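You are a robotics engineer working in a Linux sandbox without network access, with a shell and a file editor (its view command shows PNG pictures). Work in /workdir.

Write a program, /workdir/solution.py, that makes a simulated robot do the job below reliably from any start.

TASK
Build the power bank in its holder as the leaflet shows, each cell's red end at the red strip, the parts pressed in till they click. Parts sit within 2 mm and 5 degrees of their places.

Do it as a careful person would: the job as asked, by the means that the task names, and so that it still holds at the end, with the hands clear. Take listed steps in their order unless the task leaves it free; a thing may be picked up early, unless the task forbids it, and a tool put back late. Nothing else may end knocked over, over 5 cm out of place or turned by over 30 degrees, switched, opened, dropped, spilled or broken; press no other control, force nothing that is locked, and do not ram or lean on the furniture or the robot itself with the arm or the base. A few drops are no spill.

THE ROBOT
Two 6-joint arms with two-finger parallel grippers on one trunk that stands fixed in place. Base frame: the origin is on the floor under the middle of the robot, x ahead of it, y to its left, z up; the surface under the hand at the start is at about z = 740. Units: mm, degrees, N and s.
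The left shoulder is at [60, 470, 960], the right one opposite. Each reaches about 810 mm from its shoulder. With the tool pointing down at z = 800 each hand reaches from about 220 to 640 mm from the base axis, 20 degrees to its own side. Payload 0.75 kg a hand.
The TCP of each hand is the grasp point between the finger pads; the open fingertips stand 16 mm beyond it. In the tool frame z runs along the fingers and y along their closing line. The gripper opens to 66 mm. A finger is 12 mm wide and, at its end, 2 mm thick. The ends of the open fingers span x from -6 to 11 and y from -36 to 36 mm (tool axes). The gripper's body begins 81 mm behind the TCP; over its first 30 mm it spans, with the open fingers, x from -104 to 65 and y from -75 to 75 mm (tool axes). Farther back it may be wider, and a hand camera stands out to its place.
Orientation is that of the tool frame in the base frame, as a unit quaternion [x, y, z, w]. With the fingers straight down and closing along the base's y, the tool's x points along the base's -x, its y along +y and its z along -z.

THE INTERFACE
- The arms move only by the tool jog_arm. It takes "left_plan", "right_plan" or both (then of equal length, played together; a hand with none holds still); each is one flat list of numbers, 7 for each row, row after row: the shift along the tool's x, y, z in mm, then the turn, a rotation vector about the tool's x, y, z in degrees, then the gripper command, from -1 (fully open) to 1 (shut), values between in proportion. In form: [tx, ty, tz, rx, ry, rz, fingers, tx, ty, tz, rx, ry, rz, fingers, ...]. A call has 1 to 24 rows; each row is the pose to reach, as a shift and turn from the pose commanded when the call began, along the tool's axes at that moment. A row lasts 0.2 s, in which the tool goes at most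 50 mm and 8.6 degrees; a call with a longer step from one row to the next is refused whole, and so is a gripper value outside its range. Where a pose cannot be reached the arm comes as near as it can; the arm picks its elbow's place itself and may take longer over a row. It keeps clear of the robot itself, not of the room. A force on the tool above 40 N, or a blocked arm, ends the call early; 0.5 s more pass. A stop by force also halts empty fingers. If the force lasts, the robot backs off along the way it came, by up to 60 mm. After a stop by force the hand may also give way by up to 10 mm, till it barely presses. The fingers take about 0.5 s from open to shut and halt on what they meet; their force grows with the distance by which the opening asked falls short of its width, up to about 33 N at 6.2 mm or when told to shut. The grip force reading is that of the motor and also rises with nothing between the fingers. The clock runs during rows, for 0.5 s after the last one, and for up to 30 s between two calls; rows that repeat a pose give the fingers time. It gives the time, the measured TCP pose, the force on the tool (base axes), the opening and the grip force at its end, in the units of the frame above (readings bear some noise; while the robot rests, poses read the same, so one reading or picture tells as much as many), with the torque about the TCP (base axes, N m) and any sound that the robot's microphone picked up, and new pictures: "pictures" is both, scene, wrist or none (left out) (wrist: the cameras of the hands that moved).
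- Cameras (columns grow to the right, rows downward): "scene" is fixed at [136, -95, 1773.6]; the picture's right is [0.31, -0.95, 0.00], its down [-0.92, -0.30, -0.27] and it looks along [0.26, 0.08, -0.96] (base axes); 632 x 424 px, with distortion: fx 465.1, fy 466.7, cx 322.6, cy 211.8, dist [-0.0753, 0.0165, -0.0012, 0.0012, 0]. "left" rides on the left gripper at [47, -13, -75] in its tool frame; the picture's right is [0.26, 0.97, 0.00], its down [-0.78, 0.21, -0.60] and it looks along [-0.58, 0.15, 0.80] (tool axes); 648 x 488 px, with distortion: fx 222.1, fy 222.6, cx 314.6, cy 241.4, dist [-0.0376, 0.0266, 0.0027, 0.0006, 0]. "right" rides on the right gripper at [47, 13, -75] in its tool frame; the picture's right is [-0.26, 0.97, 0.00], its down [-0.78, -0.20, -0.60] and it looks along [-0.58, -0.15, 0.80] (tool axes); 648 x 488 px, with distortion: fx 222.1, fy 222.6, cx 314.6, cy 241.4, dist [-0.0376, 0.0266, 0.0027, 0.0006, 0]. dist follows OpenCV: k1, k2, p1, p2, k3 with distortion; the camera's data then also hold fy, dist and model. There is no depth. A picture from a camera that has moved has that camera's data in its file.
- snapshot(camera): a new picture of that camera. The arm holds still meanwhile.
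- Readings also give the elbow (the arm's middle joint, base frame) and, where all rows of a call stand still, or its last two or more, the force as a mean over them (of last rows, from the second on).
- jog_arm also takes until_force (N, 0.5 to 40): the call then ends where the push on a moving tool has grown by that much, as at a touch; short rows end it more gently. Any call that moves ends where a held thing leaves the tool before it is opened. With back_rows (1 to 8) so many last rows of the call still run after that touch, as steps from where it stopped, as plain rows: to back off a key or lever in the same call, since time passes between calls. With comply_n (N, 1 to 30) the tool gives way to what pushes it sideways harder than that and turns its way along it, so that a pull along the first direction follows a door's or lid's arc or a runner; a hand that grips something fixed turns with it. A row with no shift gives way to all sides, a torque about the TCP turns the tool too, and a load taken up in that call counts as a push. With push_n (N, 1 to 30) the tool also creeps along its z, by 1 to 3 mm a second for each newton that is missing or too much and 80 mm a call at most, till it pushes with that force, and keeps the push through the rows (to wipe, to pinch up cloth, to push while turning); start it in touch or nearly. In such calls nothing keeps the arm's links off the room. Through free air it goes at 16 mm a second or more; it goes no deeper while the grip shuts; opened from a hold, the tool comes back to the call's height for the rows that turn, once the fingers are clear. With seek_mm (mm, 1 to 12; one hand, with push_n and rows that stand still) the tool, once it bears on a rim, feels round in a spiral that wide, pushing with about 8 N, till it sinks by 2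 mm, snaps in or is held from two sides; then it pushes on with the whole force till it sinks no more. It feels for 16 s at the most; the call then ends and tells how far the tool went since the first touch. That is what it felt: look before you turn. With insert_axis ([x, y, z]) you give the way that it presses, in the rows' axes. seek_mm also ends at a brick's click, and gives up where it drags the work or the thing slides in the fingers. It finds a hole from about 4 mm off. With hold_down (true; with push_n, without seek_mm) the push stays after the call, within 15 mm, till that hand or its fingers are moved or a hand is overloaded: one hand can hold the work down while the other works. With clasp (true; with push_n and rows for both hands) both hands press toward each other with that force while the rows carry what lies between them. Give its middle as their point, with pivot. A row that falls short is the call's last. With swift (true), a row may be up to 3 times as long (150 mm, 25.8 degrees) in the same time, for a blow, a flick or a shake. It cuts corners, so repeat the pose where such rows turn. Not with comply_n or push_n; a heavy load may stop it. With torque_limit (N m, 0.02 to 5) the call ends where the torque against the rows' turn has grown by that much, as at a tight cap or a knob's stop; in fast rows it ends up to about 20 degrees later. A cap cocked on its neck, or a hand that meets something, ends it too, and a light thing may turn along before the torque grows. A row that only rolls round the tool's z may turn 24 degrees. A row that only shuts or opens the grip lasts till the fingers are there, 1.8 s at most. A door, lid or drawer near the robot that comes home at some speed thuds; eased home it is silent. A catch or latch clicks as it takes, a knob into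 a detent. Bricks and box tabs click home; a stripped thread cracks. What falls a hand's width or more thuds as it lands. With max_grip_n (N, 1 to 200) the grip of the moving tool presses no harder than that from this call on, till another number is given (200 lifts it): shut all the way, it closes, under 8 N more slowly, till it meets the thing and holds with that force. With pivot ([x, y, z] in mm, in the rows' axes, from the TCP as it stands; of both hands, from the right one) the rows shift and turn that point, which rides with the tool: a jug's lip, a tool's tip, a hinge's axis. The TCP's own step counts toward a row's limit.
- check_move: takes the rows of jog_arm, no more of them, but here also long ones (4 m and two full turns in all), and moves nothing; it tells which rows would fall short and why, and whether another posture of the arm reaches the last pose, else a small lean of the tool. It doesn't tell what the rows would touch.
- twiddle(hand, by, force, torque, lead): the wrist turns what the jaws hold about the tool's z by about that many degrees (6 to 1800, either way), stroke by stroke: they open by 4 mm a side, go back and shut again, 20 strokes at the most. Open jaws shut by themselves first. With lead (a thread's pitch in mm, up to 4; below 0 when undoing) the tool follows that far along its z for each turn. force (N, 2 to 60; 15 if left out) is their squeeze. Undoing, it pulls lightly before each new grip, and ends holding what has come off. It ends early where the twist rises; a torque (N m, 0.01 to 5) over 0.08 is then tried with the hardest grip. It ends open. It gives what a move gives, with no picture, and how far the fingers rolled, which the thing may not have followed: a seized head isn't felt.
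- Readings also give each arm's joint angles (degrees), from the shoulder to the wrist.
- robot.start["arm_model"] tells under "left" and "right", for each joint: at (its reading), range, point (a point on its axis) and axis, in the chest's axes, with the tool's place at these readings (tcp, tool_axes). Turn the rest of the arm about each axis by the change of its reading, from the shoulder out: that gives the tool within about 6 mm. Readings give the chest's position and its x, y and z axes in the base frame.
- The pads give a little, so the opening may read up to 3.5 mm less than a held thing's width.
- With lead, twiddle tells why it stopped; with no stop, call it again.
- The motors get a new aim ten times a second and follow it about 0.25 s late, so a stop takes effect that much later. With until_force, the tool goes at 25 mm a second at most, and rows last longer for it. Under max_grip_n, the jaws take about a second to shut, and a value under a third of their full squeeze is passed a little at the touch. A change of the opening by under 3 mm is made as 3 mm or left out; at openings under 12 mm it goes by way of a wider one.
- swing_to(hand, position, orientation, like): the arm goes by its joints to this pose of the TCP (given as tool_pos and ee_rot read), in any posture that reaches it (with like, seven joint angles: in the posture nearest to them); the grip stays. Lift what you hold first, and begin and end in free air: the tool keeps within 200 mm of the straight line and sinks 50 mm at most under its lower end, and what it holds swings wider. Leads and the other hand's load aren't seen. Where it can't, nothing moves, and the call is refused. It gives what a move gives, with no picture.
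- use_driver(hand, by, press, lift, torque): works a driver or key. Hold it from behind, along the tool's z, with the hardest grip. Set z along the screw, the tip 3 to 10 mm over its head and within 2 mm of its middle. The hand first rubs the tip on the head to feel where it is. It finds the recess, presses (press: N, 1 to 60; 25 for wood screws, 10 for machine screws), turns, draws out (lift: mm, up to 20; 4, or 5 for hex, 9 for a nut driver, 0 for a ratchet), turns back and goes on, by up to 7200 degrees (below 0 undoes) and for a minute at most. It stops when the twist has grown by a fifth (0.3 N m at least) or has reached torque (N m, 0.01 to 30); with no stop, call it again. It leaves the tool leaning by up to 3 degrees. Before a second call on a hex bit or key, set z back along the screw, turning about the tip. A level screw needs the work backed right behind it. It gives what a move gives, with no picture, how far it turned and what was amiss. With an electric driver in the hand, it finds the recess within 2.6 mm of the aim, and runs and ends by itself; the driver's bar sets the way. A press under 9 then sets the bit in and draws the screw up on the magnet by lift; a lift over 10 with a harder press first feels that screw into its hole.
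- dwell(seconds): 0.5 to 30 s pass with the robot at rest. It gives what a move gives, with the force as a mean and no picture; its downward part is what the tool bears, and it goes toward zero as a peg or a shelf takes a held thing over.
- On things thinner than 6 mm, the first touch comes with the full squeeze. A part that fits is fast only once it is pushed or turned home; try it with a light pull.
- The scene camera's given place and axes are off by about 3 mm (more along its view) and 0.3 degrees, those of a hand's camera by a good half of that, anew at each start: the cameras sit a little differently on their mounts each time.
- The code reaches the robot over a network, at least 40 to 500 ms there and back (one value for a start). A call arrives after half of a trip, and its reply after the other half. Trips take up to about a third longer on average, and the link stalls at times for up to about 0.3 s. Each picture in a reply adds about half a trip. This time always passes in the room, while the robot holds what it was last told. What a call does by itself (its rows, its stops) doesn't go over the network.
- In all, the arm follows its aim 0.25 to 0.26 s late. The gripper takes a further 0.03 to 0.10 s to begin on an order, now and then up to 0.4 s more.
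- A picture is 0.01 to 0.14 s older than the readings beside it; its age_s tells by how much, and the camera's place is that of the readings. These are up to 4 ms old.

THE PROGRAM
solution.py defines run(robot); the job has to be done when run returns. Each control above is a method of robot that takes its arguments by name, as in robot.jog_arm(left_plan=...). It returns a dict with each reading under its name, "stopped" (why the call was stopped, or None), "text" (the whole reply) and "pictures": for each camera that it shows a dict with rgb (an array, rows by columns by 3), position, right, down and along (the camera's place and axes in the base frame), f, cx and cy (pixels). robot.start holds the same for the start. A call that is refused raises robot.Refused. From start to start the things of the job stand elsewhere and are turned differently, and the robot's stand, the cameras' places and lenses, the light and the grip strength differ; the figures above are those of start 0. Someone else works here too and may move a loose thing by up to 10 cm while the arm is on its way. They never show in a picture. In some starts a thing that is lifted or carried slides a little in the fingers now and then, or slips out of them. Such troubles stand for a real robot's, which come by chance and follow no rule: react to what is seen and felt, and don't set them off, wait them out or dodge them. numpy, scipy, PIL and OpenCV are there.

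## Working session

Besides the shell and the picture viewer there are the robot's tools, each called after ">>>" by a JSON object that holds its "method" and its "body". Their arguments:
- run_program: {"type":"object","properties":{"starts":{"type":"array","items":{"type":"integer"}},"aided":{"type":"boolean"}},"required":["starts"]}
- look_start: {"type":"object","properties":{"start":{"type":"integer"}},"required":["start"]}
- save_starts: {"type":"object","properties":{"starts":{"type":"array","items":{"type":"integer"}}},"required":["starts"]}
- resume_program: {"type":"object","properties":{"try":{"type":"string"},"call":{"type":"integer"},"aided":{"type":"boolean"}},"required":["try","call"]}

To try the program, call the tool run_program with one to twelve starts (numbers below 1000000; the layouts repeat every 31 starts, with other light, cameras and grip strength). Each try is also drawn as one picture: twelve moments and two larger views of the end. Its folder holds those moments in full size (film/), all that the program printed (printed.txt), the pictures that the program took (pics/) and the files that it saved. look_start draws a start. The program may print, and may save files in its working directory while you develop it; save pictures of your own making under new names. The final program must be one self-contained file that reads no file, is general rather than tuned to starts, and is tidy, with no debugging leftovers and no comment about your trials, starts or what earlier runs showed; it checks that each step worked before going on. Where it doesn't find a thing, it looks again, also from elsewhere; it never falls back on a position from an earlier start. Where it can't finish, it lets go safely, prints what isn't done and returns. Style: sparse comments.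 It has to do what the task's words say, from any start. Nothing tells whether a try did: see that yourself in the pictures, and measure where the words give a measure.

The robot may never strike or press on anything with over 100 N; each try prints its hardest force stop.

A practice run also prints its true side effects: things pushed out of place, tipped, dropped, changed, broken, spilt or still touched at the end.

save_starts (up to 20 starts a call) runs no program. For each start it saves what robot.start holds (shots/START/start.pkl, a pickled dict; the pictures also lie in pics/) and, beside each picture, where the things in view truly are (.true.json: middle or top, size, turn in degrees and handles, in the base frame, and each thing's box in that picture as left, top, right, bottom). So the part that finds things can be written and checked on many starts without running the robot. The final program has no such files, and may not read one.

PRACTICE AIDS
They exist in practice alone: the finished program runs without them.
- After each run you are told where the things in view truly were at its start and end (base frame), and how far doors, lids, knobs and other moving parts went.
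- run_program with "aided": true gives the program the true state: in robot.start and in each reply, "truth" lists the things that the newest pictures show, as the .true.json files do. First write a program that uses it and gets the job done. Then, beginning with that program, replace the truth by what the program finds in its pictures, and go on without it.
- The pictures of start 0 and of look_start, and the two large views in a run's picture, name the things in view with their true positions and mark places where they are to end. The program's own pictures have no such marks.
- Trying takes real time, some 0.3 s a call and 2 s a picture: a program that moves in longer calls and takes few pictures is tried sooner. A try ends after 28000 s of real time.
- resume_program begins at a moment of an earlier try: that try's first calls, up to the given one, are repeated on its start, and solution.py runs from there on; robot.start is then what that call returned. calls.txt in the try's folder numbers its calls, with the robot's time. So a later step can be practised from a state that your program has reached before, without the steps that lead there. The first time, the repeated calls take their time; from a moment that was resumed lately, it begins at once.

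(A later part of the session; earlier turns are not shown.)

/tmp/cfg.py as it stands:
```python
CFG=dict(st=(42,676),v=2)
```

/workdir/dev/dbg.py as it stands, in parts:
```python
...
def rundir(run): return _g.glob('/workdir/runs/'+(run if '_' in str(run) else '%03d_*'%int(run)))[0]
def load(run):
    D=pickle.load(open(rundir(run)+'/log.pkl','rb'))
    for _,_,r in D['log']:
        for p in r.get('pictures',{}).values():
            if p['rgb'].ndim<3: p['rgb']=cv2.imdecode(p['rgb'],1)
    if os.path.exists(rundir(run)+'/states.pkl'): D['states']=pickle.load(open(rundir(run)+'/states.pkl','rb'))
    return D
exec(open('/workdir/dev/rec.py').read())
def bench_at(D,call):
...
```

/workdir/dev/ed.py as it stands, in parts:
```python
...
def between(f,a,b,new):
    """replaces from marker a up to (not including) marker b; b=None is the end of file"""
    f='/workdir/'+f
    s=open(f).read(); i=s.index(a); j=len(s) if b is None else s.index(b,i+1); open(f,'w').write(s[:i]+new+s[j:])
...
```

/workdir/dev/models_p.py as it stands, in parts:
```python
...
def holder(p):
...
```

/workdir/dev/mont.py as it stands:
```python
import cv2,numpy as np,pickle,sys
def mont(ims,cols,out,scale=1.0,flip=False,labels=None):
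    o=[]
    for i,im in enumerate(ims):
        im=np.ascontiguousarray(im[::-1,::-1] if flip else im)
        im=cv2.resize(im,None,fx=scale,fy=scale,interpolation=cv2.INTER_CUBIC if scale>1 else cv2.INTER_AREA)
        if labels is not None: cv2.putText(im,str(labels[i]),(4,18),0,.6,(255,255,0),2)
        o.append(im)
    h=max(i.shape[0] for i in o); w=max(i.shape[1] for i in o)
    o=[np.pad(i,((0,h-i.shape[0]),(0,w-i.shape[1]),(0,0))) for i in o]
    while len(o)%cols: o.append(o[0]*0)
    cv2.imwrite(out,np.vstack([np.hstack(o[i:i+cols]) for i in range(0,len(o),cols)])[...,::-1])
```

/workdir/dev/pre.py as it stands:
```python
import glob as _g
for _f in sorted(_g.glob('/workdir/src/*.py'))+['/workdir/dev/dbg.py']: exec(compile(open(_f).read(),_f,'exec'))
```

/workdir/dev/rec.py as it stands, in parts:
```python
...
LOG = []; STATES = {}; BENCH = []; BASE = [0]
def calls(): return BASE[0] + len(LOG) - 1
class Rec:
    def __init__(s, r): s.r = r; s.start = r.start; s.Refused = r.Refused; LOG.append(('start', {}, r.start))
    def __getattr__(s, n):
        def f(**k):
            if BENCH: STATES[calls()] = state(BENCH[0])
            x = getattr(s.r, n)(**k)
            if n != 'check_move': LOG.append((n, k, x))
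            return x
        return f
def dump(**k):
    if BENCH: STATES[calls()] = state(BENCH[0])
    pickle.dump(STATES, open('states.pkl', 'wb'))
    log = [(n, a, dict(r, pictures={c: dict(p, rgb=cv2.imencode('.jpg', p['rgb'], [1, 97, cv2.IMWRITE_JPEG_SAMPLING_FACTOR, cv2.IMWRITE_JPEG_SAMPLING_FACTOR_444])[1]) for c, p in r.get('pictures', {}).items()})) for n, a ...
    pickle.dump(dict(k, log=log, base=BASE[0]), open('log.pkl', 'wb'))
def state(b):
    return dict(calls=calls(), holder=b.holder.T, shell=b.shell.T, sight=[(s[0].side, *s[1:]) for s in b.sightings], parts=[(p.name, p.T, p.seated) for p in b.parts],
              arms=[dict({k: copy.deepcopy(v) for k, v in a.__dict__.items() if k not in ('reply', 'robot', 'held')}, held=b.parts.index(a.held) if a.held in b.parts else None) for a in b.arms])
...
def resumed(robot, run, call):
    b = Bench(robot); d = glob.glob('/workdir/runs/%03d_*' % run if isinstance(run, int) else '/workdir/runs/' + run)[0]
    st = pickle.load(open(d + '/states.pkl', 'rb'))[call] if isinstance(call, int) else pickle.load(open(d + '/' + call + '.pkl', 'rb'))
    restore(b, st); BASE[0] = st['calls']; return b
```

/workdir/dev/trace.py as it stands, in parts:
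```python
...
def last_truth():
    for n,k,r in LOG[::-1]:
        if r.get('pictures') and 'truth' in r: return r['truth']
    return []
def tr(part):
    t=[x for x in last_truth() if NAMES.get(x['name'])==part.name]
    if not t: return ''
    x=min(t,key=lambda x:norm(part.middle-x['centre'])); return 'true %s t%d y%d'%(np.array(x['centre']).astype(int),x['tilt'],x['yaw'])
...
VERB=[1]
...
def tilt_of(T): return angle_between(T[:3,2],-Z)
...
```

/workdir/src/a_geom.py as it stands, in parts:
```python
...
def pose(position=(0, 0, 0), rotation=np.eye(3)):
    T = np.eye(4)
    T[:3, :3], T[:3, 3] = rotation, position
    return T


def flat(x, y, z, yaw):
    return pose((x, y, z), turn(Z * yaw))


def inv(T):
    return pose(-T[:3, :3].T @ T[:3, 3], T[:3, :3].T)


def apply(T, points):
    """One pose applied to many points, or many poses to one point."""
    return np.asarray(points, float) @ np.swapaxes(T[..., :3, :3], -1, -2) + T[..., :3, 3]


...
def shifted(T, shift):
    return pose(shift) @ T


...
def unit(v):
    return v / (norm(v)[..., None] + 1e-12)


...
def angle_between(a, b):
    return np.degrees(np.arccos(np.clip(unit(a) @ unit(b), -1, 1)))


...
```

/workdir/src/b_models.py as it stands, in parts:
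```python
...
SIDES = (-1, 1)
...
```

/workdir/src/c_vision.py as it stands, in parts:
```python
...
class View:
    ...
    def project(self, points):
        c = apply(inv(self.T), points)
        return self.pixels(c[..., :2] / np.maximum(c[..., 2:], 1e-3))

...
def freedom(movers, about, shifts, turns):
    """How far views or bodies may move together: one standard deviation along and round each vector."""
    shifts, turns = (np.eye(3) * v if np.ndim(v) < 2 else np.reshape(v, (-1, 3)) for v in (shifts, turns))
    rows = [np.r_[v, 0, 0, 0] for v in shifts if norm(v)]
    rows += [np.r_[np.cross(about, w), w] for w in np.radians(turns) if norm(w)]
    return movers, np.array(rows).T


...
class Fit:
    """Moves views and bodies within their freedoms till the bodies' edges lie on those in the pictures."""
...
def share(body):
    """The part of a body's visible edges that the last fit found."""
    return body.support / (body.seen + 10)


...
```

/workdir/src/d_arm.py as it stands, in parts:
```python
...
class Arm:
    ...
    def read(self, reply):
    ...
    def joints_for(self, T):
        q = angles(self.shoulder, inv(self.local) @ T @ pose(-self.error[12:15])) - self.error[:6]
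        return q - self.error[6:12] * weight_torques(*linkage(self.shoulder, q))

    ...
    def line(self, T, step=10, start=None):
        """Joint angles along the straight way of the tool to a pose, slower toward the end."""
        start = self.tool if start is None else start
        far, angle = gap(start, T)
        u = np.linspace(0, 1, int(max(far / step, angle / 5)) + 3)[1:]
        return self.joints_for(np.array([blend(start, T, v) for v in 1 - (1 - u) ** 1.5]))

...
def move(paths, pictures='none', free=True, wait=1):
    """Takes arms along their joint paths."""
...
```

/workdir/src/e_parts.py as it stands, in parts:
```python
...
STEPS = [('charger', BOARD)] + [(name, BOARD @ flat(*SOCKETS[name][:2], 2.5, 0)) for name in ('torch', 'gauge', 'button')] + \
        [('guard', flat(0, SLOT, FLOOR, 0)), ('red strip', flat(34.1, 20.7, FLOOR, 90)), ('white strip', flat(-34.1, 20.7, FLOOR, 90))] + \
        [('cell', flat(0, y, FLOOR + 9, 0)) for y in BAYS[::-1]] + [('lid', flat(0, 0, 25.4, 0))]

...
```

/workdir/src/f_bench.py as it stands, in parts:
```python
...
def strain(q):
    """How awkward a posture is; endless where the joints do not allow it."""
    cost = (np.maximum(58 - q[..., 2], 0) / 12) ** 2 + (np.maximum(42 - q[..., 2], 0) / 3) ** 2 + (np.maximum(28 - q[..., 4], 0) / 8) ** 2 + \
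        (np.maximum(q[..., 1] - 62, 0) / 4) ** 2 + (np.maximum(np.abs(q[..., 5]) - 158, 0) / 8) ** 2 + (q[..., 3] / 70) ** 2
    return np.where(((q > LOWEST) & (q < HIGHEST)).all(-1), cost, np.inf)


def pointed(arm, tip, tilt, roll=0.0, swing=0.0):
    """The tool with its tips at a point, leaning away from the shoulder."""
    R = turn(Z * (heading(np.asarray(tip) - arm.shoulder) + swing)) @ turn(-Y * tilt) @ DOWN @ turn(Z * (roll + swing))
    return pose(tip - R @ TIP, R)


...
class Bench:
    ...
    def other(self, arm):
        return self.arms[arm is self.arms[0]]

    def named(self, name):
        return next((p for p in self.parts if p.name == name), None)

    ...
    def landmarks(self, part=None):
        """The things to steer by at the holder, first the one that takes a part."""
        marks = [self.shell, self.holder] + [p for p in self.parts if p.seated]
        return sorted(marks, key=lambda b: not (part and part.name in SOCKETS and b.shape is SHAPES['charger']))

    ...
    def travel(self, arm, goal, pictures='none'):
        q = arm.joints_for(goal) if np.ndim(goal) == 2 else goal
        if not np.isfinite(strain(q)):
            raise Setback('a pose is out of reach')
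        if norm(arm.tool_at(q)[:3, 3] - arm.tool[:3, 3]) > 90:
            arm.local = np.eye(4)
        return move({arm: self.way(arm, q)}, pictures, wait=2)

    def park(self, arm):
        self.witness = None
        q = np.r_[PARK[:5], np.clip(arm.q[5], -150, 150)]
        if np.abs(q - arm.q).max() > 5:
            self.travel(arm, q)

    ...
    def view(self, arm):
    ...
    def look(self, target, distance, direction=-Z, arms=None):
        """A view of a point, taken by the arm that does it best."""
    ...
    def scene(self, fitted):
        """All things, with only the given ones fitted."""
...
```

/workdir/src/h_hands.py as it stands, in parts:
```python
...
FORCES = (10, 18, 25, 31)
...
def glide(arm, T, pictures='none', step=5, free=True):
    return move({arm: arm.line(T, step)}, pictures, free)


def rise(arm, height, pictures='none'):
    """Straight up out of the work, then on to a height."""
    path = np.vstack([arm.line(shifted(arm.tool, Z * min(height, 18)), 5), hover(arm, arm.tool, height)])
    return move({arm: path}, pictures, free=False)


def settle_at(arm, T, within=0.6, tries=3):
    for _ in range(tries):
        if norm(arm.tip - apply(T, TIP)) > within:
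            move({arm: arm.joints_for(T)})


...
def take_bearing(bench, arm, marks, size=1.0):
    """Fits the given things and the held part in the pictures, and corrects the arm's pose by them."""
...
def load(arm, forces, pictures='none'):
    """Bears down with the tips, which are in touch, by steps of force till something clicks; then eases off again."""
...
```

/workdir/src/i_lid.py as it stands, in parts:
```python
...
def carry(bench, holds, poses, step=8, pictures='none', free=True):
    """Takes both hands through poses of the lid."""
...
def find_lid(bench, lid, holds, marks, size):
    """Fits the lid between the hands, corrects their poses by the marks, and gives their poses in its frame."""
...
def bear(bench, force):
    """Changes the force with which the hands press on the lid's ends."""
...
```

View /tmp/v.png

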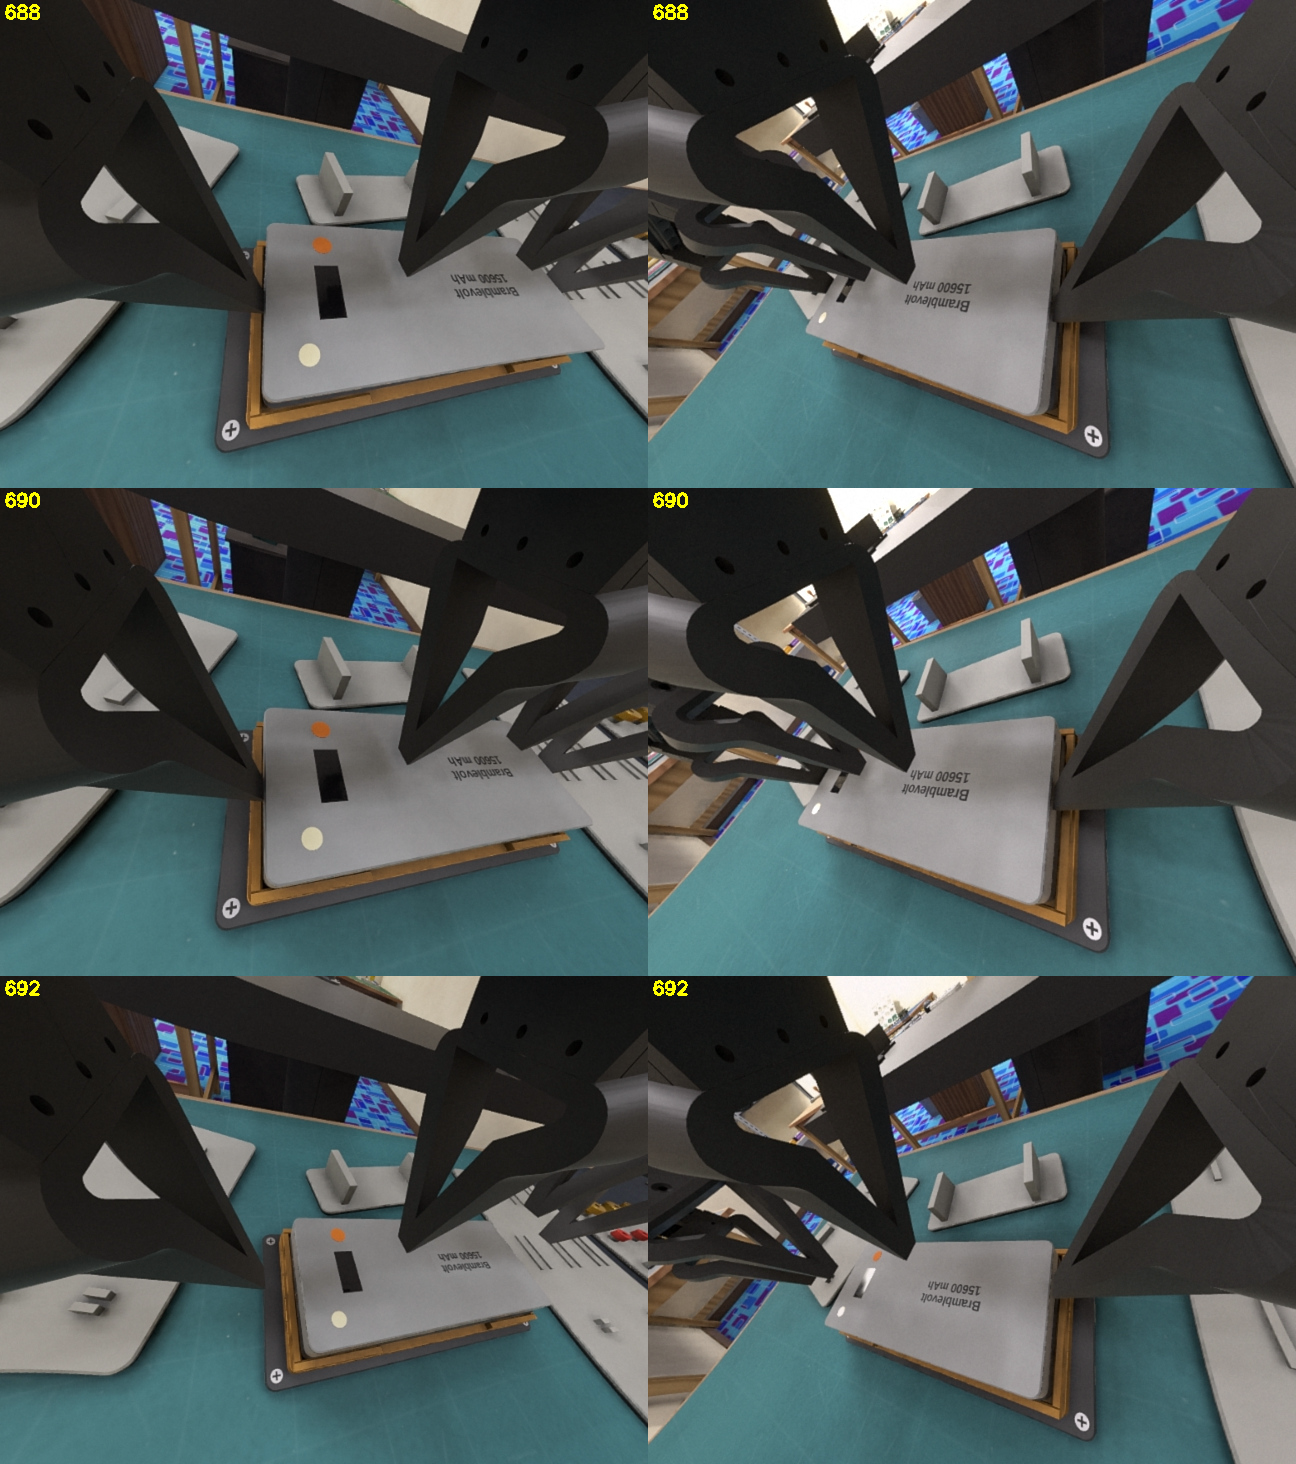

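```bash
cd /workdir && cat > dev/r4.py <<'EOF'
def run(robot):
    robot=Rec(robot); VERB[0]=2
    try:
        b=resumed(robot,46,692); lid=b.named('lid'); place=b.shell.T@STEPS[-1][1]
        arm=b.arms[1]; b.park(b.arms[0]); top=apply(place,(0,0,14))
        T=min((pointed(arm,top,t) for t in range(0,50,4)),key=lambda T:strain(arm.joints_for(T))+(tilt_of(T)/20)**2)
        arm.grip=0; b.travel(arm,shifted(T,Z*25),'wrist'); arm.clicked=False
        take_bearing(b,arm,[b.holder]); print(tilt_of(T))
        glide(arm,shifted(T,Z*4),step=2); settle_at(arm,shifted(T,Z*4)); glide(arm,shifted(T,-Z*2),step=2,free=False)
        print(arm.tip-top)
        load(arm,FORCES,'wrist'); rise(arm,40,'wrist'); print(tr(lid))
        for n,k,r in LOG[-8:]: print(r.get('heard'),r['right_wrist_force'],r['right_tool_pos'],[t['centre'] for t in r.get('truth',[]) if t['name']=='upper shell'])
    finally: dump()
EOF
./mk r4 ""
```

```text
(no output)
```

>>> {"method": "resume_program", "body": {"try": "046_start7", "call": 692, "aided": true}}

```text
start 7: the program ran to its end; ended at 1553 s after 12 calls; force stops 0; side effects: none; picture: runs/047_start7/film.png
truly, at the start (base frame, mm): red contact strip middle [639.0, 203.0, 754.0], turned -91.0 degrees; white contact strip middle [593.0, 204.0, 754.0], turned -91.0 degrees; protection board middle [524.0, -246.0, 754.0], turned -108.0 degrees; round cell middle [322.0, 182.0, 749.0], turned -146.0 degrees; round cell middle [416.0, 207.0, 755.0], turned 89.0 degrees; round cell middle [416.0, 124.0, 755.0], turned 104.0 degrees; round cell middle [515.0, 259.0, 755.0], turned -91.0 degrees; round cell middle [514.0, 205.0, 755.0], turned -91.0 degrees; round cell middle [530.0, 100.0, 752.0], turned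 130.0 degrees; charger board middle [473.0, -317.0, 759.0], turned -111.0 degrees; charge gauge middle [505.0, -202.0, 751.0], turned 168.0 degrees; power button middle [387.0, -320.0, 750.0], turned -144.0 degrees; torch module middle [332.0, 20.0, 745.0], turned -50.0 degrees; upper shell middle [420.0, -23.0, 767.0], turned -81.0 degrees; parts board middle [445.0, -258.0, 747.0], turned -108.0 degrees; lower shell middle [535.0, -35.0, 762.0], turned -90.0 degrees
truly, at the end (base frame, mm): upper shell middle [535.0, -35.0, 773.0], turned -90.0 degrees; lower shell middle [535.0, -35.0, 762.0], turned -90.0 degrees; parts board middle [420.0, -23.0, 756.0], turned -79.0 degrees; thumb nut middle [450.0, 445.0, 758.0], turned -90.0 degrees; thumb nut middle [450.0, 495.0, 758.0], turned -90.0 degrees; parts board middle [444.0, -259.0, 747.0], turned -107.0 degrees; thumb nut middle [450.0, 395.0, 758.0], turned -90.0 degrees; parts board middle [521.0, 204.0, 746.0], turned -91.0 degrees; rubber cushion middle [498.0, 445.0, 755.0], turned -90.0 degrees; rubber cushion middle [498.0, 495.0, 755.0], turned -90.0 degrees; thumb nut middle [450.0, 345.0, 758.0], turned -90.0 degrees; rubber cushion middle [498.0, 395.0, 755.0], turned -90.0 degrees; stop peg middle [542.0, 445.0, 760.0], turned -90.0 degrees; stop peg middle [542.0, 495.0, 760.0], turned -90.0 degrees; stop peg middle [542.0, 395.0, 760.0], turned -90.0 degrees; rubber cushion middle [498.0, 345.0, 755.0], turned -90.0 degrees
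695  bearing True [ 0.4 -0.  -0.4] sh 0.75 
24.000000000257366
[ 1.57 -0.8   2.49]
703  load True 2 [-1.2  0.2 -1.2] [6.3, 4.6, 22.0] 
true [535 -35 773] t0 y-90
None [12.2, 9.1, -4.7] [533.0, -42.0, 796.3] [[535.0, -35.0, 774.0]]
None [7.1, 8.0, -2.9] [532.8, -41.7, 796.4] [[535.0, -35.0, 774.0]]
None [7.5, 7.5, -3.2] [534.1, -43.2, 796.7] [[535.0, -35.0, 774.0]]
None [-4.2, -5.4, 7.2] [535.1, -42.4, 796.0] [[535.0, -35.0, 774.0]]
None [-1.8, -2.4, 15.3] [534.2, -42.1, 795.7] [[535.0, -34.0, 774.0]]
snap [6.3, 4.6, 22.0] [533.5, -42.7, 795.3] [[534.0, -35.0, 773.0]]
None [-10.0, -9.7, 8.3] [533.9, -42.2, 794.8] [[535.0, -35.0, 773.0]]
None [0.5, -0.1, -6.0] [532.7, -42.7, 831.9] [[535.0, -35.0, 773.0]]
```

```bash
cd /workdir && ls pics start0/pics runs | head -80; cat start0/pics/000_scene.json | head -c 1500; ls shots/7/pics; python - <<'EOF'
import json
d=json.load(open('/workdir/shots/7/pics/'+[f for f in __import__('os').listdir('/workdir/shots/7/pics') if 'scene' in f and 'true' in f][0]))
print(d.keys())
for t in d['things']:
    if t['name'] in('protection board','red contact strip','charger board','leaflet','lower shell','upper shell','round cell'): print(t)
print({k:v for k,v in d.items() if k!='things'})
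EOF
```

```text
pics:

runs:
003_start4
004_start4
005_start4
006_start4
007_start4
008_start2
009_start2
010_start2
011_start2
012_start2
013_start19
014_start19
015_start19
016_start19
017_start19
018_start19
019_start1
019_start18
019_start2
019_start24
019_start5
019_start7
020_start1
020_start7
021_start7
022_start7
023_start7
024_start7
025_start7
026_start7
027_start7
028_start7
029_start7
030_start7
031_start7
032_start7
033_start7
034_start7
035_start7
036_start7
037_start7
038_start7
039_start7
040_start7
041_start7
042_start7
043_start7
044_start7
045_start7
046_start7
047_start7

start0/pics:
000_left.json
000_left.png
000_right.json
000_right.png
000_scene.json
000_scene.png
{"position": [136.0, -95.0, 1773.6], "right": [0.3089, -0.9511, 0.0], "down": [-0.9161, -0.2975, -0.2688], "along": [0.2556, 0.083, -0.9632], "f": 465.1, "cx": 322.6, "cy": 211.8, "fy": 466.7, "dist": [-0.0753, 0.0165, -0.0012, 0.0012, 0], "model": "radial", "age_s": 0.102}000_left.json
000_left.png
000_left.true.json
000_right.json
000_right.png
000_right.true.json
000_scene.json
000_scene.png
000_scene.true.json
dict_keys(['time_s', 'things'])
{'name': 'red contact strip', 'centre': [639.0, 203.0, 754.0], 'size': [130.0, 2.0, 17.0], 'yaw': -91.0, 'tilt': 0, 'foot_top_z': [746.0, 763.0], 'box': [355, 108, 386, 149]}
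{'name': 'protection board', 'centre': [524.0, -246.0, 754.0], 'size': [60.0, 3.0, 17.0], 'yaw': -108.0, 'tilt': 0, 'foot_top_z': [746.0, 763.0], 'box': [441, 289, 454, 315]}
{'name': 'round cell', 'centre': [322.0, 182.0, 749.0], 'size': [18.0, 65.0, 18.0], 'yaw': -146.0, 'tilt': 0, 'foot_top_z': [740.0, 758.0], 'box': [257, 198, 285, 214]}
{'name': 'round cell', 'centre': [416.0, 207.0, 755.0], 'size': [18.0, 65.0, 18.0], 'yaw': 89.0, 'tilt': 3, 'foot_top_z': [746.0, 765.0], 'box': [284, 166, 310, 186]}
{'name': 'round cell', 'centre': [416.0, 124.0, 755.0], 'size': [18.0, 65.0, 18.0], 'yaw': 104.0, 'tilt': 6, 'foot_top_z': [745.0, 765.0], 'box': [304, 190, 327, 214]}
{'name': 'round cell', 'centre': [515.0, 259.0, 755.0], 'size': [18.0, 65.0, 18.0], 'yaw': -91.0, 'tilt': 3, 'foot_top_z': [746.0, 765.0], 'box': [304, 129, 330, 148]}
{'name': 'round cell', 'centre': [514.0, 205.0, 755.0], 'size': [18.0, 65.0, 18.0], 'yaw': -91.0, 'tilt': 3, 'foot_top_z': [746.0, 765.0], 'box': [317, 145, 342, 165]}
{'name': 'round cell', 'centre': [530.0, 100.0, 752.0], 'size': [18.0, 65.0, 18.0], 'yaw': 130.0, 'tilt': 141, 'foot_top_z': [736.0, 768.0], 'box': [352, 171, 367, 198]}
{'name': 'charger board', 'centre': [473.0, -317.0, 759.0], 'size': [30.0, 66.0, 8.0], 'yaw': -111.0, 'tilt': 0, 'foot_top_z': [755.0, 763.0], 'box': [434, 331, 466, 351]}
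{'name': 'upper shell', 'centre': [420.0, -23.0, 767.0], 'size': [184.0, 78.0, 13.0], 'yaw': -81.0, 'tilt': 0, 'foot_top_z': [760.0, 773.0], 'box': [316, 211, 387, 266]}
{'name': 'lower shell', 'centre': [535.0, -35.0, 762.0], 'size': [184.0, 78.0, 12.0], 'yaw': -90.0, 'tilt': 0, 'foot_top_z': [756.0, 768.0], 'box': [360, 187, 432, 251]}
{'time_s': 0.0}
```

```bash
cd /workdir && python - <<'EOF'
exec(open('/workdir/dev/pre.py').read())
D=load(41)
seen={}
for i,(n,k,r) in enumerate(D['log']):
    for t in r.get('truth',[]):
        if abs(t['centre'][0]-535)<40 and abs(t['centre'][1]+35)<95 and t['centre'][2]<771: seen[(t['name'],round(t['centre'][1]/8))]=(i+D['base'],t['centre'],t['foot_top_z'],t['tilt'],t['size'])
for k,v in seen.items(): print(k,v)
D=load(6)
best=[]
for i,(n,k,r) in enumerate(D['log']):
    for c,p in r.get('pictures',{}).items():
        if c=='scene': continue
        v=View(p); px=v.project(np.array([829,13,873.])); 
        print(i,c,np.round(p['position']),np.round(p['along'],2),px.round())
EOF
```

```text
('red contact strip', -2) (675, [569.0, -14.0, 767.0], [758.0, 776.0], 0, [130.0, 2.0, 17.0])
('white contact strip', -2) (675, [501.0, -15.0, 767.0], [758.0, 775.0], 0, [130.0, 2.0, 17.0])
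('protection board', -10) (675, [535.0, -84.0, 767.0], [758.0, 776.0], 0, [60.0, 3.0, 17.0])
('charger board', -13) (675, [536.0, -107.0, 762.0], [758.0, 766.0], 0, [30.0, 66.0, 8.0])
('charge gauge', -12) (675, [535.0, -99.0, 769.0], [761.0, 778.0], 0, [11.0, 26.0, 16.0])
('power button', -12) (661, [511.0, -100.0, 768.0], [760.0, 777.0], 0, [9.0, 9.0, 17.0])
('torch module', -14) (675, [562.0, -111.0, 767.0], [760.0, 774.0], 0, [12.0, 10.0, 14.0])
('lower shell', -4) (675, [535.0, -35.0, 762.0], [756.0, 768.0], 0, [184.0, 78.0, 12.0])
('protection board', -11) (667, [535.0, -85.0, 767.0], [758.0, 776.0], 0, [60.0, 3.0, 17.0])
('round cell', -9) (675, [535.0, -70.0, 768.0], [755.0, 781.0], 130, [18.0, 65.0, 18.0])
('round cell', -6) (675, [535.0, -48.0, 767.0], [755.0, 780.0], 28, [18.0, 65.0, 18.0])
('round cell', -3) (675, [535.0, -26.0, 767.0], [754.0, 781.0], 48, [18.0, 65.0, 18.0])
('round cell', 0) (675, [535.0, -4.0, 767.0], [756.0, 779.0], 16, [18.0, 65.0, 18.0])
('round cell', 2) (675, [535.0, 18.0, 767.0], [754.0, 780.0], 50, [18.0, 65.0, 18.0])
('round cell', 5) (675, [535.0, 41.0, 767.0], [755.0, 780.0], 29, [18.0, 65.0, 18.0])Traceback (most recent call last):
  File "<stdin>", line 8, in <module>
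  File "/workdir/dev/dbg.py", line 71, in load
    for _,_,r in D['log']:
                 ~^^^^^^^
TypeError: list indices must be integers or slices, not str
```

```bash
cd /workdir && df -h . | tail -1; du -sh runs; ls runs/041_start7/pics | wc -l; ls runs/041_start7/pics | head -8;  du -sh runs/041_start7/*; free -m; nproc; cat runs/041_start7/printed.txt | cut -c1-200 | head -60
```

```text
/dev/vda        252G  2.9G   79G   4% /
1.3G	runs
124
517_left.json
517_left.png
518_left.json
518_left.png
519_left.json
519_left.png
526_left.json
526_left.png
16K	runs/041_start7/calls.txt
3.3M	runs/041_start7/film
1.4M	runs/041_start7/film.png
8.5M	runs/041_start7/log.pkl
26M	runs/041_start7/pics
4.0K	runs/041_start7/printed.txt
96K	runs/041_start7/solution.py
792K	runs/041_start7/states.pkl
               total        used        free      shared  buff/cache   available
Mem:            3984         333        3474          13         399        3651
Swap:              0           0           0
2
455 EXAMINE cell True [536.8  99.2 749.9] z[-0.08 -0.06  0.99] h36 true [530 100 752] t141 y130
455 PLAN cell pick:l/10@-12 rest:l/8@-12 pick:r/24@0 seat:r/20@0
464 PLAN cell rest:l/6@-11 pick:r/24@0 seat:r/20@0
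469 PLAN cell pick:r/24@0 seat:r/20@0
479 PLAN cell seat:r/19@0
487  touch [-0.2 -1.3  6.9] ends [-0.2 -1.   7.9] [-0.2 -1.5  5.8] true [536 -71 776] t130 y88
498  load True 1 [ 0.2 -0.7 -3.1] [6.6, 7.2, 14.1] 
500 DONE cell
502 EXAMINE cell True [423.8 123.4 751.9] z[-0.01 -0.    1.  ] h-165 true [416 124 755] t5 y104
502 PLAN cell pick:l/12@0 rest:l/8@0 pick:r/32@0 seat:r/28@0
511 PLAN cell rest:l/7@1 pick:r/32@0 seat:r/28@0
517 PLAN cell pick:r/32@0 seat:r/28@0
525 PLAN cell seat:r/29@0
533  touch [-0.2  0.8  5.2] ends [-0.1  0.8  6.2] [-0.2  0.9  4.2] true [535 -47 774] t18 y-90
545  load True 2 [-0.2 -1.2 -6. ] [-4.6, -6.5, 18.8] 
547 DONE cell
549 EXAMINE cell True [519.9 204.5 753.3] z[-0.03 -0.    1.  ] h-0 true [514 205 755] t3 y-91
549 PLAN cell pick:l/34@0 seat:l/34@0
558 PLAN cell seat:l/35@1
566  touch [-0.1 -0.2  6.4] ends [-0.1  0.   7.4] [-0.1 -0.5  5.4] true [535 -24 775] t22 y-90
577  load True 1 [-0.2  1.5 -5.7] [-3.6, 4.5, 13.2] 
579 DONE cell
580 EXAMINE cell True [422.9 205.  752.6] z[ 0. -0.  1.] h180 true [416 206 755] t1 y89
580 PLAN cell pick:l/32@-12 seat:l/30@-12
589 PLAN cell seat:l/31@-12
598  touch [-0.1 -0.1  6.7] ends [-0.1 -0.1  7.6] [-0.2 -0.2  5.8] true [535  -3 775] t8 y-90
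609  load True 1 [-0.5  3.6 -6.8] [2.8, -2.0, 13.5] 
611 DONE cell
612 EXAMINE cell True [520.3 257.6 754.1] z[-0.02  0.    1.  ] h-0 true [515 259 755] t1 y-91
612 PLAN cell pick:l/25@0 seat:l/22@0
618 PLAN cell seat:l/21@-0
629  touch [ 0.  -0.8  5.9] ends [ 0.  -0.6  6.8] [-0.  -1.1  5.1] true [535  18 774] t12 y-90
640  load True 1 [ 1.   3.4 -3.8] [0.2, -0.3, 14.6] 
642 DONE cell
643 EXAMINE cell True [328.1 181.  745.2] z[-0.01  0.02  1.  ] h-55 true [322 182 749] t0 y-146
643 PLAN cell pick:l/32@0 seat:l/22@0
654 PLAN cell seat:l/22@0
662  touch [ 0.3 -0.3  5.4] ends [ 0.4 -0.2  6.4] [ 0.3 -0.4  4.4] true [535  40 774] t10 y-90
673  load True 1 [ 1.2  5.3 -4.3] [1.9, -1.6, 12.6] 
675 DONE cell
```

```bash
cd /workdir && ./e <<'EOF'
sub('dev/rec.py',"""            if n != 'check_move': LOG.append((n, k, x))""","""            if n != 'check_move': LOG.append((n, k, light(x)))""")
sub('dev/rec.py',"LOG.append(('start', {}, r.start))","LOG.append(('start', {}, r.start))")
sub('dev/rec.py',"class Rec:","""def light(r):
    r = dict(r, pictures={c: dict(p, rgb=None) for c, p in r.get('pictures', {}).items()}, text='')
    if 'truth' in r: r['truth'] = [{k: t[k] for k in ('name', 'centre', 'yaw', 'tilt')} for t in r['truth']]
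    return r
class Rec:""")
between('dev/rec.py',"    log = [(n, a","def state","""    pickle.dump(dict(k, log=LOG, base=BASE[0]), open('log.pkl', 'wb'))
""")
between('dev/dbg.py',"def load(run)","    if os.path.exists","""class Pic(dict):
    def __getitem__(s,k):
        v=dict.__getitem__(s,k)
        return (cv2.imread(s.file)[...,::-1].copy() if v is None else cv2.imdecode(v,1) if v.ndim<3 else v) if k=='rgb' else v
def load(run):
    D=pickle.load(open(rundir(run)+'/log.pkl','rb'))
    for i,(_,_,r) in enumerate(D['log']):
        for c,p in r.get('pictures',{}).items():
            r['pictures'][c]=p=Pic(p); p.file=rundir(run)+'/pics/%03d_%s.png'%(i+D.get('base',0),c)
""")
sub(E,"flat(0, 0, 25.4, 0)","flat(0, 0, 25.9, 0)")
EOF
cat > dev/r4.py <<'EOF'
def run(robot):
    robot=Rec(robot); VERB[0]=2
    try:
        b=resumed(robot,46,688); lid=b.named('lid'); place=b.shell.T@STEPS[-1][1]; holds={A:inv(lid.T)@A.tool for A in b.arms}; marks=b.landmarks()
        for off in CFG['offs']:
            P=place@flat(off[0],off[1],0,off[2]); print('OFF',off)
            for h in (7,6):
                carry(b,holds,[shifted(P,Z*h)],3,'wrist'); holds=find_lid(b,lid,holds,marks,1)
            carry(b,holds,[shifted(P,-Z*1.5)],2,'wrist',False); holds=find_lid(b,lid,holds,marks,1)
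            print([t['centre'] for t in last_truth() if t['name']=='lower shell'])
    finally: dump()
EOF
./mk r4 "offs=[(0,0,0),(2,0,0),(-2,0,0),(0,2.5,0),(0,-2.5,0),(0,0,1.5),(0,0,0)]"
```

```text
(no output)
```

>>> {"method": "resume_program", "body": {"try": "046_start7", "call": 688, "aided": true}}

```text
start 7: the program crashed; ended at 1569 s after 21 calls; force stops 1, the hardest at 40 N; side effects: pb shell is still touched; picture: runs/048_start7/film.png
truly, at the start (base frame, mm): red contact strip middle [639.0, 203.0, 754.0], turned -91.0 degrees; white contact strip middle [593.0, 204.0, 754.0], turned -91.0 degrees; protection board middle [524.0, -246.0, 754.0], turned -108.0 degrees; round cell middle [322.0, 182.0, 749.0], turned -146.0 degrees; round cell middle [416.0, 207.0, 755.0], turned 89.0 degrees; round cell middle [416.0, 124.0, 755.0], turned 104.0 degrees; round cell middle [515.0, 259.0, 755.0], turned -91.0 degrees; round cell middle [514.0, 205.0, 755.0], turned -91.0 degrees; round cell middle [530.0, 100.0, 752.0], turned 130.0 degrees; charger board middle [473.0, -317.0, 759.0], turned -111.0 degrees; charge gauge middle [505.0, -202.0, 751.0], turned 168.0 degrees; power button middle [387.0, -320.0, 750.0], turned -144.0 degrees; torch module middle [332.0, 20.0, 745.0], turned -50.0 degrees; upper shell middle [420.0, -23.0, 767.0], turned -81.0 degrees; parts board middle [445.0, -258.0, 747.0], turned -108.0 degrees; lower shell middle [535.0, -35.0, 762.0], turned -90.0 degrees
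truly, at the end (base frame, mm): upper shell middle [538.0, -37.0, 782.0], turned -90.0 degrees; lower shell middle [535.0, -35.0, 762.0], turned -90.0 degrees; parts board middle [420.0, -23.0, 756.0], turned -79.0 degrees; parts board middle [521.0, 204.0, 746.0], turned -91.0 degrees; parts board middle [444.0, -259.0, 747.0], turned -107.0 degrees; leaflet middle [829.0, 13.0, 873.0], turned -95.0 degrees; stop peg middle [542.0, 345.0, 760.0], turned -90.0 degrees; rubber cushion middle [498.0, 345.0, 755.0], turned -90.0 degrees; stop peg middle [542.0, 395.0, 760.0], turned -90.0 degrees; rubber cushion middle [498.0, 395.0, 755.0], turned -90.0 degrees; thumb nut middle [450.0, 395.0, 758.0], turned -90.0 degrees; parts board middle [540.0, 420.0, 748.0], turned -90.0 degrees; cross bar middle [585.0, 420.0, 759.0], turned 0.0 degrees; cross bar middle [629.0, 420.0, 759.0], turned 0.0 degrees; stop peg middle [542.0, 445.0, 760.0], turned -90.0 degrees; rubber cushion middle [498.0, 445.0, 755.0], turned -90.0 degrees
lid [0.8 4.9 6. ] [ 1.  -0.  -1.1] sh 0.87 0.69 [ 1.5 62.4 19.7] [ -0.3 -59.9  15. ] true [536 -30 779] t1 y-91
700  lid [1.1 2.9 1.8] [ 0.1 -0.4 -0.4] sh 0.88 0.66 [ 1.8 62.4 19.6] [ -0.5 -60.   15.2] true [536 -32 775] t0 y-90
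[[535.0, -35.0, 762.0]]
OFF (0, -2.5, 0)
701  lid [ 0.2 -0.9  6.4] [-0.4 -0.3 -0. ] sh 0.88 0.69 [ 2.  62.4 19.6] [ -0.6 -59.9  15.3] true [535 -36 779] t1 y-90
702  lid [-0.3 -1.9  6.5] [ 0.6 -0.4 -0.1] sh 0.87 0.65 [ 2.3 62.5 19.6] [ -0.7 -60.1  15.3] true [534 -37 779] t0 y-90
703  lid [-0.2 -3.1  1.6] [ 0.4 -0.4  0.2] sh 0.89 0.69 [ 2.2 62.6 16.3] [ -0.5 -60.1  15.5] true [535 -38 775] t0 y-90
[[535.0, -35.0, 762.0]]
OFF (0, 0, 1.5)
704  lid [ 0.3 -1.8  8. ] [-1.3  0.   2.2] sh 0.85 0.67 [ 2.  62.3 14.9] [ -0.2 -59.9  15.9] true [535 -36 781] t2 y-88
705  lid [-0.1 -0.3  6.3] [0.7 0.1 2. ] sh 0.87 0.63 [ 1.6 62.2 14.9] [ -0.  -59.9  15.8] true [535 -35 779] t0 y-88
706  lid [ 0.6 -0.5  1.6] [ 0.4 -0.4  2.3] sh 0.86 0.65 [ 1.3 61.7 12.7] [  0.7 -59.7  15.8] true [536 -35 775] t0 y-88
[[535.0, -35.0, 762.0]]
OFF (0, 0, 0)
707  lid [ 0.2 -2.4  7.7] [-0.1  0.7  1.1] sh 0.81 0.63 [ 0.5 61.1 11.5] [  1.5 -59.6  16. ] true [535 -37 780] t1 y-89
708  lid [ 2.2 -0.8 11. ] [-0.3 -0.3  0.6] sh 0.89 0.65 [-0.1 60.1  8.4] [  1.2 -59.3  15.7] true [537 -37 780] t1 y-89
Traceback (most recent call last):
  File "solution.py", line 1947, in run
    carry(b,holds,[shifted(P,-Z*1.5)],2,'wrist',False); holds=find_lid(b,lid,holds,marks,1)
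    ~~~~~^^^^^^^^^^^^^^^^^^^^^^^^^^^^^^^^^^^^^^^^^^^^^
  File "solution.py", line 1705, in carry
    move({arm: arm.joints_for(np.array([blend(A, B, u) for A, B, n in zip(tools, tools[1:], counts) for u in np.arange(1, n + 1) / n]))
    ~~~~^^^^^^^^^^^^^^^^^^^^^^^^^^^^^^^^^^^^^^^^^^^^^^^^^^^^^^^^^^^^^^^^^^^^^^^^^^^^^^^^^^^^^^^^^^^^^^^^^^^^^^^^^^^^^^^^^^^^^^^^^^^^^^^
  File "solution.py", line 802, in move
    reply = send(aims, pictures)
  File "solution.py", line 791, in send
    raise Setback(cut)
<run_path>.Setback: stopped in row 5 (left hand): the force on the tool passed its limit at 40 N (the readings are from after the stop); the commanded pose is now the measured one
```

```bash
cd /workdir && cut -c1-150 runs/048_start7/printed.txt | head -24
```

```text
OFF (0, 0, 0)
689  lid [-0.7 -1.1  4.9] [-1.9 -0.9  0.5] sh 0.91 0.77 [-0.3 61.8 19.6] [ -1.5 -59.9  15.2] true [534 -36 778] t2 y-89
690  lid [ 0.2 -0.5  7.3] [ 0.6 -0.7  0.8] sh 0.85 0.81 [-0.5 61.8 19.7] [ -1.1 -59.8  15. ] true [535 -35 780] t0 y-89
691  lid [ 0.  -0.9  1.2] [ 0.  -1.7  0.2] sh 0.89 0.84 [-0.3 61.8 19.5] [ -1.1 -59.6  14.6] true [535 -36 774] t0 y-90
[[535.0, -35.0, 762.0]]
OFF (2, 0, 0)
692  lid [ 1.2 -2.7  6.7] [-0.1  0.4  1.4] sh 0.80 0.76 [-1.  61.7 19.1] [ -0.3 -59.6  14.8] true [537 -37 780] t2 y-88
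693  lid [ 1.9 -2.2  5.1] [ 1.  -0.3  0.6] sh 0.82 0.76 [-1.4 62.  19.7] [  0.4 -59.4  14.5] true [538 -37 778] t2 y-89
694  lid [ 2.4 -1.2  1.8] [ 0.  -1.8 -0.1] sh 0.92 0.76 [-0.7 62.  19.8] [  0.7 -59.3  14.6] true [538 -36 774] t0 y-90
[[535.0, -35.0, 762.0]]
OFF (-2, 0, 0)
695  lid [-1.2  0.7  7.7] [-1.   0.2 -0.6] sh 0.86 0.75 [-0.5 61.8 19. ] [  1.1 -59.4  14.9] true [534 -34 780] t3 y-91
696  lid [0.3 1.9 6.8] [ 1.5 -1.1 -1.6] sh 0.85 0.74 [ 0.6 62.1 19.5] [  0.2 -59.6  14.3] true [536 -33 780] t2 y-91
697  lid [-0.2 -0.4  1.6] [-0.2 -0.6 -0.3] sh 0.86 0.79 [ 0.9 62.4 20. ] [  0.2 -59.6  14.6] true [535 -35 775] t1 y-90
[[535.0, -35.0, 762.0]]
OFF (0, 2.5, 0)
698  lid [0.4 2.7 7.7] [-1.1 -0.  -0. ] sh 0.89 0.66 [ 0.8 62.  19.2] [  0.3 -59.8  15.4] true [535 -32 780] t2 y-90
699  lid [0.8 4.9 6. ] [ 1.  -0.  -1.1] sh 0.87 0.69 [ 1.5 62.4 19.7] [ -0.3 -59.9  15. ] true [536 -30 779] t1 y-91
700  lid [1.1 2.9 1.8] [ 0.1 -0.4 -0.4] sh 0.88 0.66 [ 1.8 62.4 19.6] [ -0.5 -60.   15.2] true [536 -32 775] t0 y-90
[[535.0, -35.0, 762.0]]
OFF (0, -2.5, 0)
701  lid [ 0.2 -0.9  6.4] [-0.4 -0.3 -0. ] sh 0.88 0.69 [ 2.  62.4 19.6] [ -0.6 -59.9  15.3] true [535 -36 779] t1 y-90
702  lid [-0.3 -1.9  6.5] [ 0.6 -0.4 -0.1] sh 0.87 0.65 [ 2.3 62.5 19.6] [ -0.7 -60.1  15.3] true [534 -37 779] t0 y-90
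703  lid [-0.2 -3.1  1.6] [ 0.4 -0.4  0.2] sh 0.89 0.69 [ 2.2 62.6 16.3] [ -0.5 -60.1  15.5] true [535 -38 775] t0 y-90
```

```bash
cd /workdir && cat > dev/r4.py <<'EOF'
def run(robot):
    robot=Rec(robot); VERB[0]=2
    try:
        b=resumed(robot,*CFG['st']); lid=b.named('lid'); place=b.shell.T@STEPS[-1][1]; holds={A:inv(lid.T)@A.tool for A in b.arms}; marks=b.landmarks()
        for f in (3,0): bear(b,f); b.view(b.arms[0]); holds=find_lid(b,lid,holds,marks,1)
        carry(b,{arm: shifted(hold, Y * arm.sign * 12) for arm, hold in holds.items()},[lid.T, shifted(lid.T, Z * 25)], 4, 'wrist', False); print(tr(lid))
        arm=b.arms[1]; b.park(b.arms[0]); top=apply(place,(0,0,13.5))
        T=min((pointed(arm,top,t) for t in range(0,50,4)),key=lambda T:strain(arm.joints_for(T))+(tilt_of(T)/20)**2)
        arm.grip=0; b.travel(arm,shifted(T,Z*25),'wrist'); arm.clicked=False
        take_bearing(b,arm,[b.holder]); print(tilt_of(T))
        glide(arm,shifted(T,Z*4),step=2); settle_at(arm,shifted(T,Z*4)); glide(arm,shifted(T,-Z*2),step=2,free=False)
        load(arm,FORCES,'wrist'); rise(arm,40,'wrist'); print(tr(lid))
        for n,k,r in LOG[-8:]: print(r.get('heard'),r['right_wrist_force'],r['right_tool_pos'],[t['centre'] for t in r.get('truth',[]) if t['name']=='upper shell'])
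    finally: dump()
EOF
./mk r4 "st=(48,700)"
```

```text
(no output)
```

>>> {"method": "resume_program", "body": {"try": "048_start7", "call": 700, "aided": true}}

```text
start 7: the program ran to its end; ended at 1586 s after 19 calls; force stops 0; side effects: none; picture: runs/049_start7/film.png
truly, at the start (base frame, mm): red contact strip middle [639.0, 203.0, 754.0], turned -91.0 degrees; white contact strip middle [593.0, 204.0, 754.0], turned -91.0 degrees; protection board middle [524.0, -246.0, 754.0], turned -108.0 degrees; round cell middle [322.0, 182.0, 749.0], turned -146.0 degrees; round cell middle [416.0, 207.0, 755.0], turned 89.0 degrees; round cell middle [416.0, 124.0, 755.0], turned 104.0 degrees; round cell middle [515.0, 259.0, 755.0], turned -91.0 degrees; round cell middle [514.0, 205.0, 755.0], turned -91.0 degrees; round cell middle [530.0, 100.0, 752.0], turned 130.0 degrees; charger board middle [473.0, -317.0, 759.0], turned -111.0 degrees; charge gauge middle [505.0, -202.0, 751.0], turned 168.0 degrees; power button middle [387.0, -320.0, 750.0], turned -144.0 degrees; torch module middle [332.0, 20.0, 745.0], turned -50.0 degrees; upper shell middle [420.0, -23.0, 767.0], turned -81.0 degrees; parts board middle [445.0, -258.0, 747.0], turned -108.0 degrees; lower shell middle [535.0, -35.0, 762.0], turned -90.0 degrees
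truly, at the end (base frame, mm): upper shell middle [535.0, -35.0, 775.0], turned -89.0 degrees; lower shell middle [535.0, -35.0, 762.0], turned -90.0 degrees; parts board middle [420.0, -23.0, 756.0], turned -79.0 degrees; thumb nut middle [450.0, 445.0, 758.0], turned -90.0 degrees; thumb nut middle [450.0, 495.0, 758.0], turned -90.0 degrees; thumb nut middle [450.0, 395.0, 758.0], turned -90.0 degrees; parts board middle [444.0, -259.0, 747.0], turned -107.0 degrees; parts board middle [521.0, 204.0, 746.0], turned -91.0 degrees; rubber cushion middle [498.0, 445.0, 755.0], turned -90.0 degrees; rubber cushion middle [498.0, 495.0, 755.0], turned -90.0 degrees; thumb nut middle [450.0, 345.0, 758.0], turned -90.0 degrees; rubber cushion middle [498.0, 395.0, 755.0], turned -90.0 degrees; stop peg middle [542.0, 445.0, 760.0], turned -90.0 degrees; stop peg middle [542.0, 495.0, 760.0], turned -90.0 degrees; stop peg middle [542.0, 395.0, 760.0], turned -90.0 degrees; leaflet middle [829.0, 13.0, 873.0], turned -95.0 degrees
701  lid [ 0.5 -0.1  2. ] [ 0.1 -0.4  2.3] sh 0.87 0.65 [ 1.4 62.7 19.9] [  1.3 -59.6  15.3] true [535 -35 775] t0 y-88
704  lid [ 0.3 -0.5  2.1] [0.6 0.1 1.6] sh 0.88 0.69 [ 0.  63.1 19.9] [  1.4 -60.2  12.9] true [535 -35 775] t0 y-88
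true [535 -35 775] t0 y-88
708  bearing True [ 0.4  0.5 -0.7] sh 0.73 
24.000000000257366
718  load False 4 [ 0.4 -0.6 -0.1] [8.9, 9.0, 31.0] 
true [535 -35 775] t0 y-89
None [2.4, 1.5, -4.3] [531.5, -42.3, 797.3] [[535.0, -35.0, 775.0]]
None [-5.0, -3.9, 4.3] [536.0, -42.5, 796.9] [[535.0, -34.0, 775.0]]
None [0.4, 0.7, 14.0] [535.8, -42.4, 796.7] [[535.0, -34.0, 775.0]]
None [-4.4, -3.4, 20.2] [535.2, -42.9, 796.7] [[534.0, -35.0, 774.0]]
None [-3.3, -1.8, 22.5] [534.4, -44.2, 796.8] [[534.0, -35.0, 774.0]]
None [8.9, 9.0, 31.0] [534.5, -44.5, 796.8] [[534.0, -36.0, 774.0]]
None [-5.5, -4.9, 5.5] [536.4, -43.1, 796.8] [[536.0, -35.0, 775.0]]
None [0.4, 0.0, -5.6] [534.7, -42.0, 836.9] [[535.0, -35.0, 775.0]]
```

```bash
cd /workdir && cat >> src/i_lid.py <<'EOF'


def pressing(bench, points):
    """The arm and the pose of its shut fingers that reach some points best, the first of which it gives."""
    options = [(arm, pointed(arm, points[0], tilt)) for arm in bench.arms for tilt in range(0, 52, 4)]
    return min(options, key=lambda o: max(strain(o[0].joints_for(shifted(o[1], p - points[0]))) for p in points) +
               (angle_between(o[1][:3, 2], -Z) / 20) ** 2 + 0.5 * (o[0].q[1] < 0))


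def touch(bench, arm, T, marks):
    """Sets the fingers' ends on the surface at the tips of a pose."""
    T = shifted(T, Z * (5 * abs(T[2, 0]) + 2 * abs(T[2, 1])))
    bench.park(bench.other(arm))
    bench.travel(arm, shifted(T, Z * 10), 'wrist')
    take_bearing(bench, arm, marks, 3)
    glide(arm, shifted(T, Z * 4), step=2)
    settle_at(arm, shifted(T, Z * 4), 1, 2)
    glide(arm, shifted(T, -Z * 2), step=2, free=False)
    return T


def overhang(bench, lid, place):
    """How far the lid's two ends are from their places."""
    view = bench.look(place[:3, 3], 150, X - Z)
    fit = Fit([(view, bench.scene([lid, bench.shell, bench.holder]))],
              [freedom([view], lid.middle, 3, 1), freedom([lid], lid.middle, (2, 2, 0.7), (0.4, 0.8, 1.5)),
               freedom([bench.shell], bench.shell.middle, (0.6, 0.6, 0), (0, 0, 0.3))], (20, 8, 4, 3))
    E = inv(bench.shell.T @ STEPS[-1][1]) @ lid.T
    ends = np.outer(SIDES, Y * 90)
    return apply(E, ends) - ends


def wipe(bench, lid, side, end):
    """Tips a corner of the lid that hangs over down beside the shell's lip, and draws it in against that."""
    points = apply(lid.T, [(side * 29, end * 82, 13), (0, end * 53, 13)])
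    arm, T = pressing(bench, points)
    arm.grip = 0
    T = touch(bench, arm, T, [lid])
    arm.push = -Z * CFG.get('N',4)
    move({arm: arm.line(T)}, free=False)
    arm.push = (unit(points[1] - points[0])*CFG.get('mu',.5) - Z) * CFG.get('N',4)
    path=arm.line(shifted(T, points[1] - points[0]), 3)
    for p in np.array_split(path,4):
        move({arm: p}, 'wrist', free=False); print('  wipe',(arm.tip-points[0]).round(1),tr(lid))
    arm.push = np.zeros(3)
    rise(arm, 15)
EOF
cat > dev/r4.py <<'EOF'
def run(robot):
    robot=Rec(robot); VERB[0]=1
    try:
        b=resumed(robot,*CFG['st']); lid=b.named('lid'); S=b.shell.T; last=0
        for k in range(CFG.get('n',3)):
            place=b.shell.T@STEPS[-1][1]; off=overhang(b,lid,place); print('off',*off.round(2),'shell',(b.shell.T@inv(b.holder.T)@b.holder.T)[:3,3]-b.holder.T[:3,3],'%.2f'%share(b.shell),tr(lid))
            e=int(off[:,1].mean()>0) if abs(off[:,1].mean())>.8 else np.abs(off[:,0]).argmax()
            if np.abs(off[:,:2]).max()<.6 or k==CFG.get('n',3)-1: break
            wipe(b,lid,np.sign(off[e,0]),SIDES[e])
        arm,T=pressing(b,apply(lid.T,[(0,0,13)])); arm.grip=0; touch(b,arm,T,[lid]); arm.clicked=False
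        load(arm,FORCES); rise(arm,40,'wrist'); print(overhang(b,lid,place),tr(lid))
    finally: dump()
EOF
./mk r4 "st=(49,719)"
```

```text
(no output)
```

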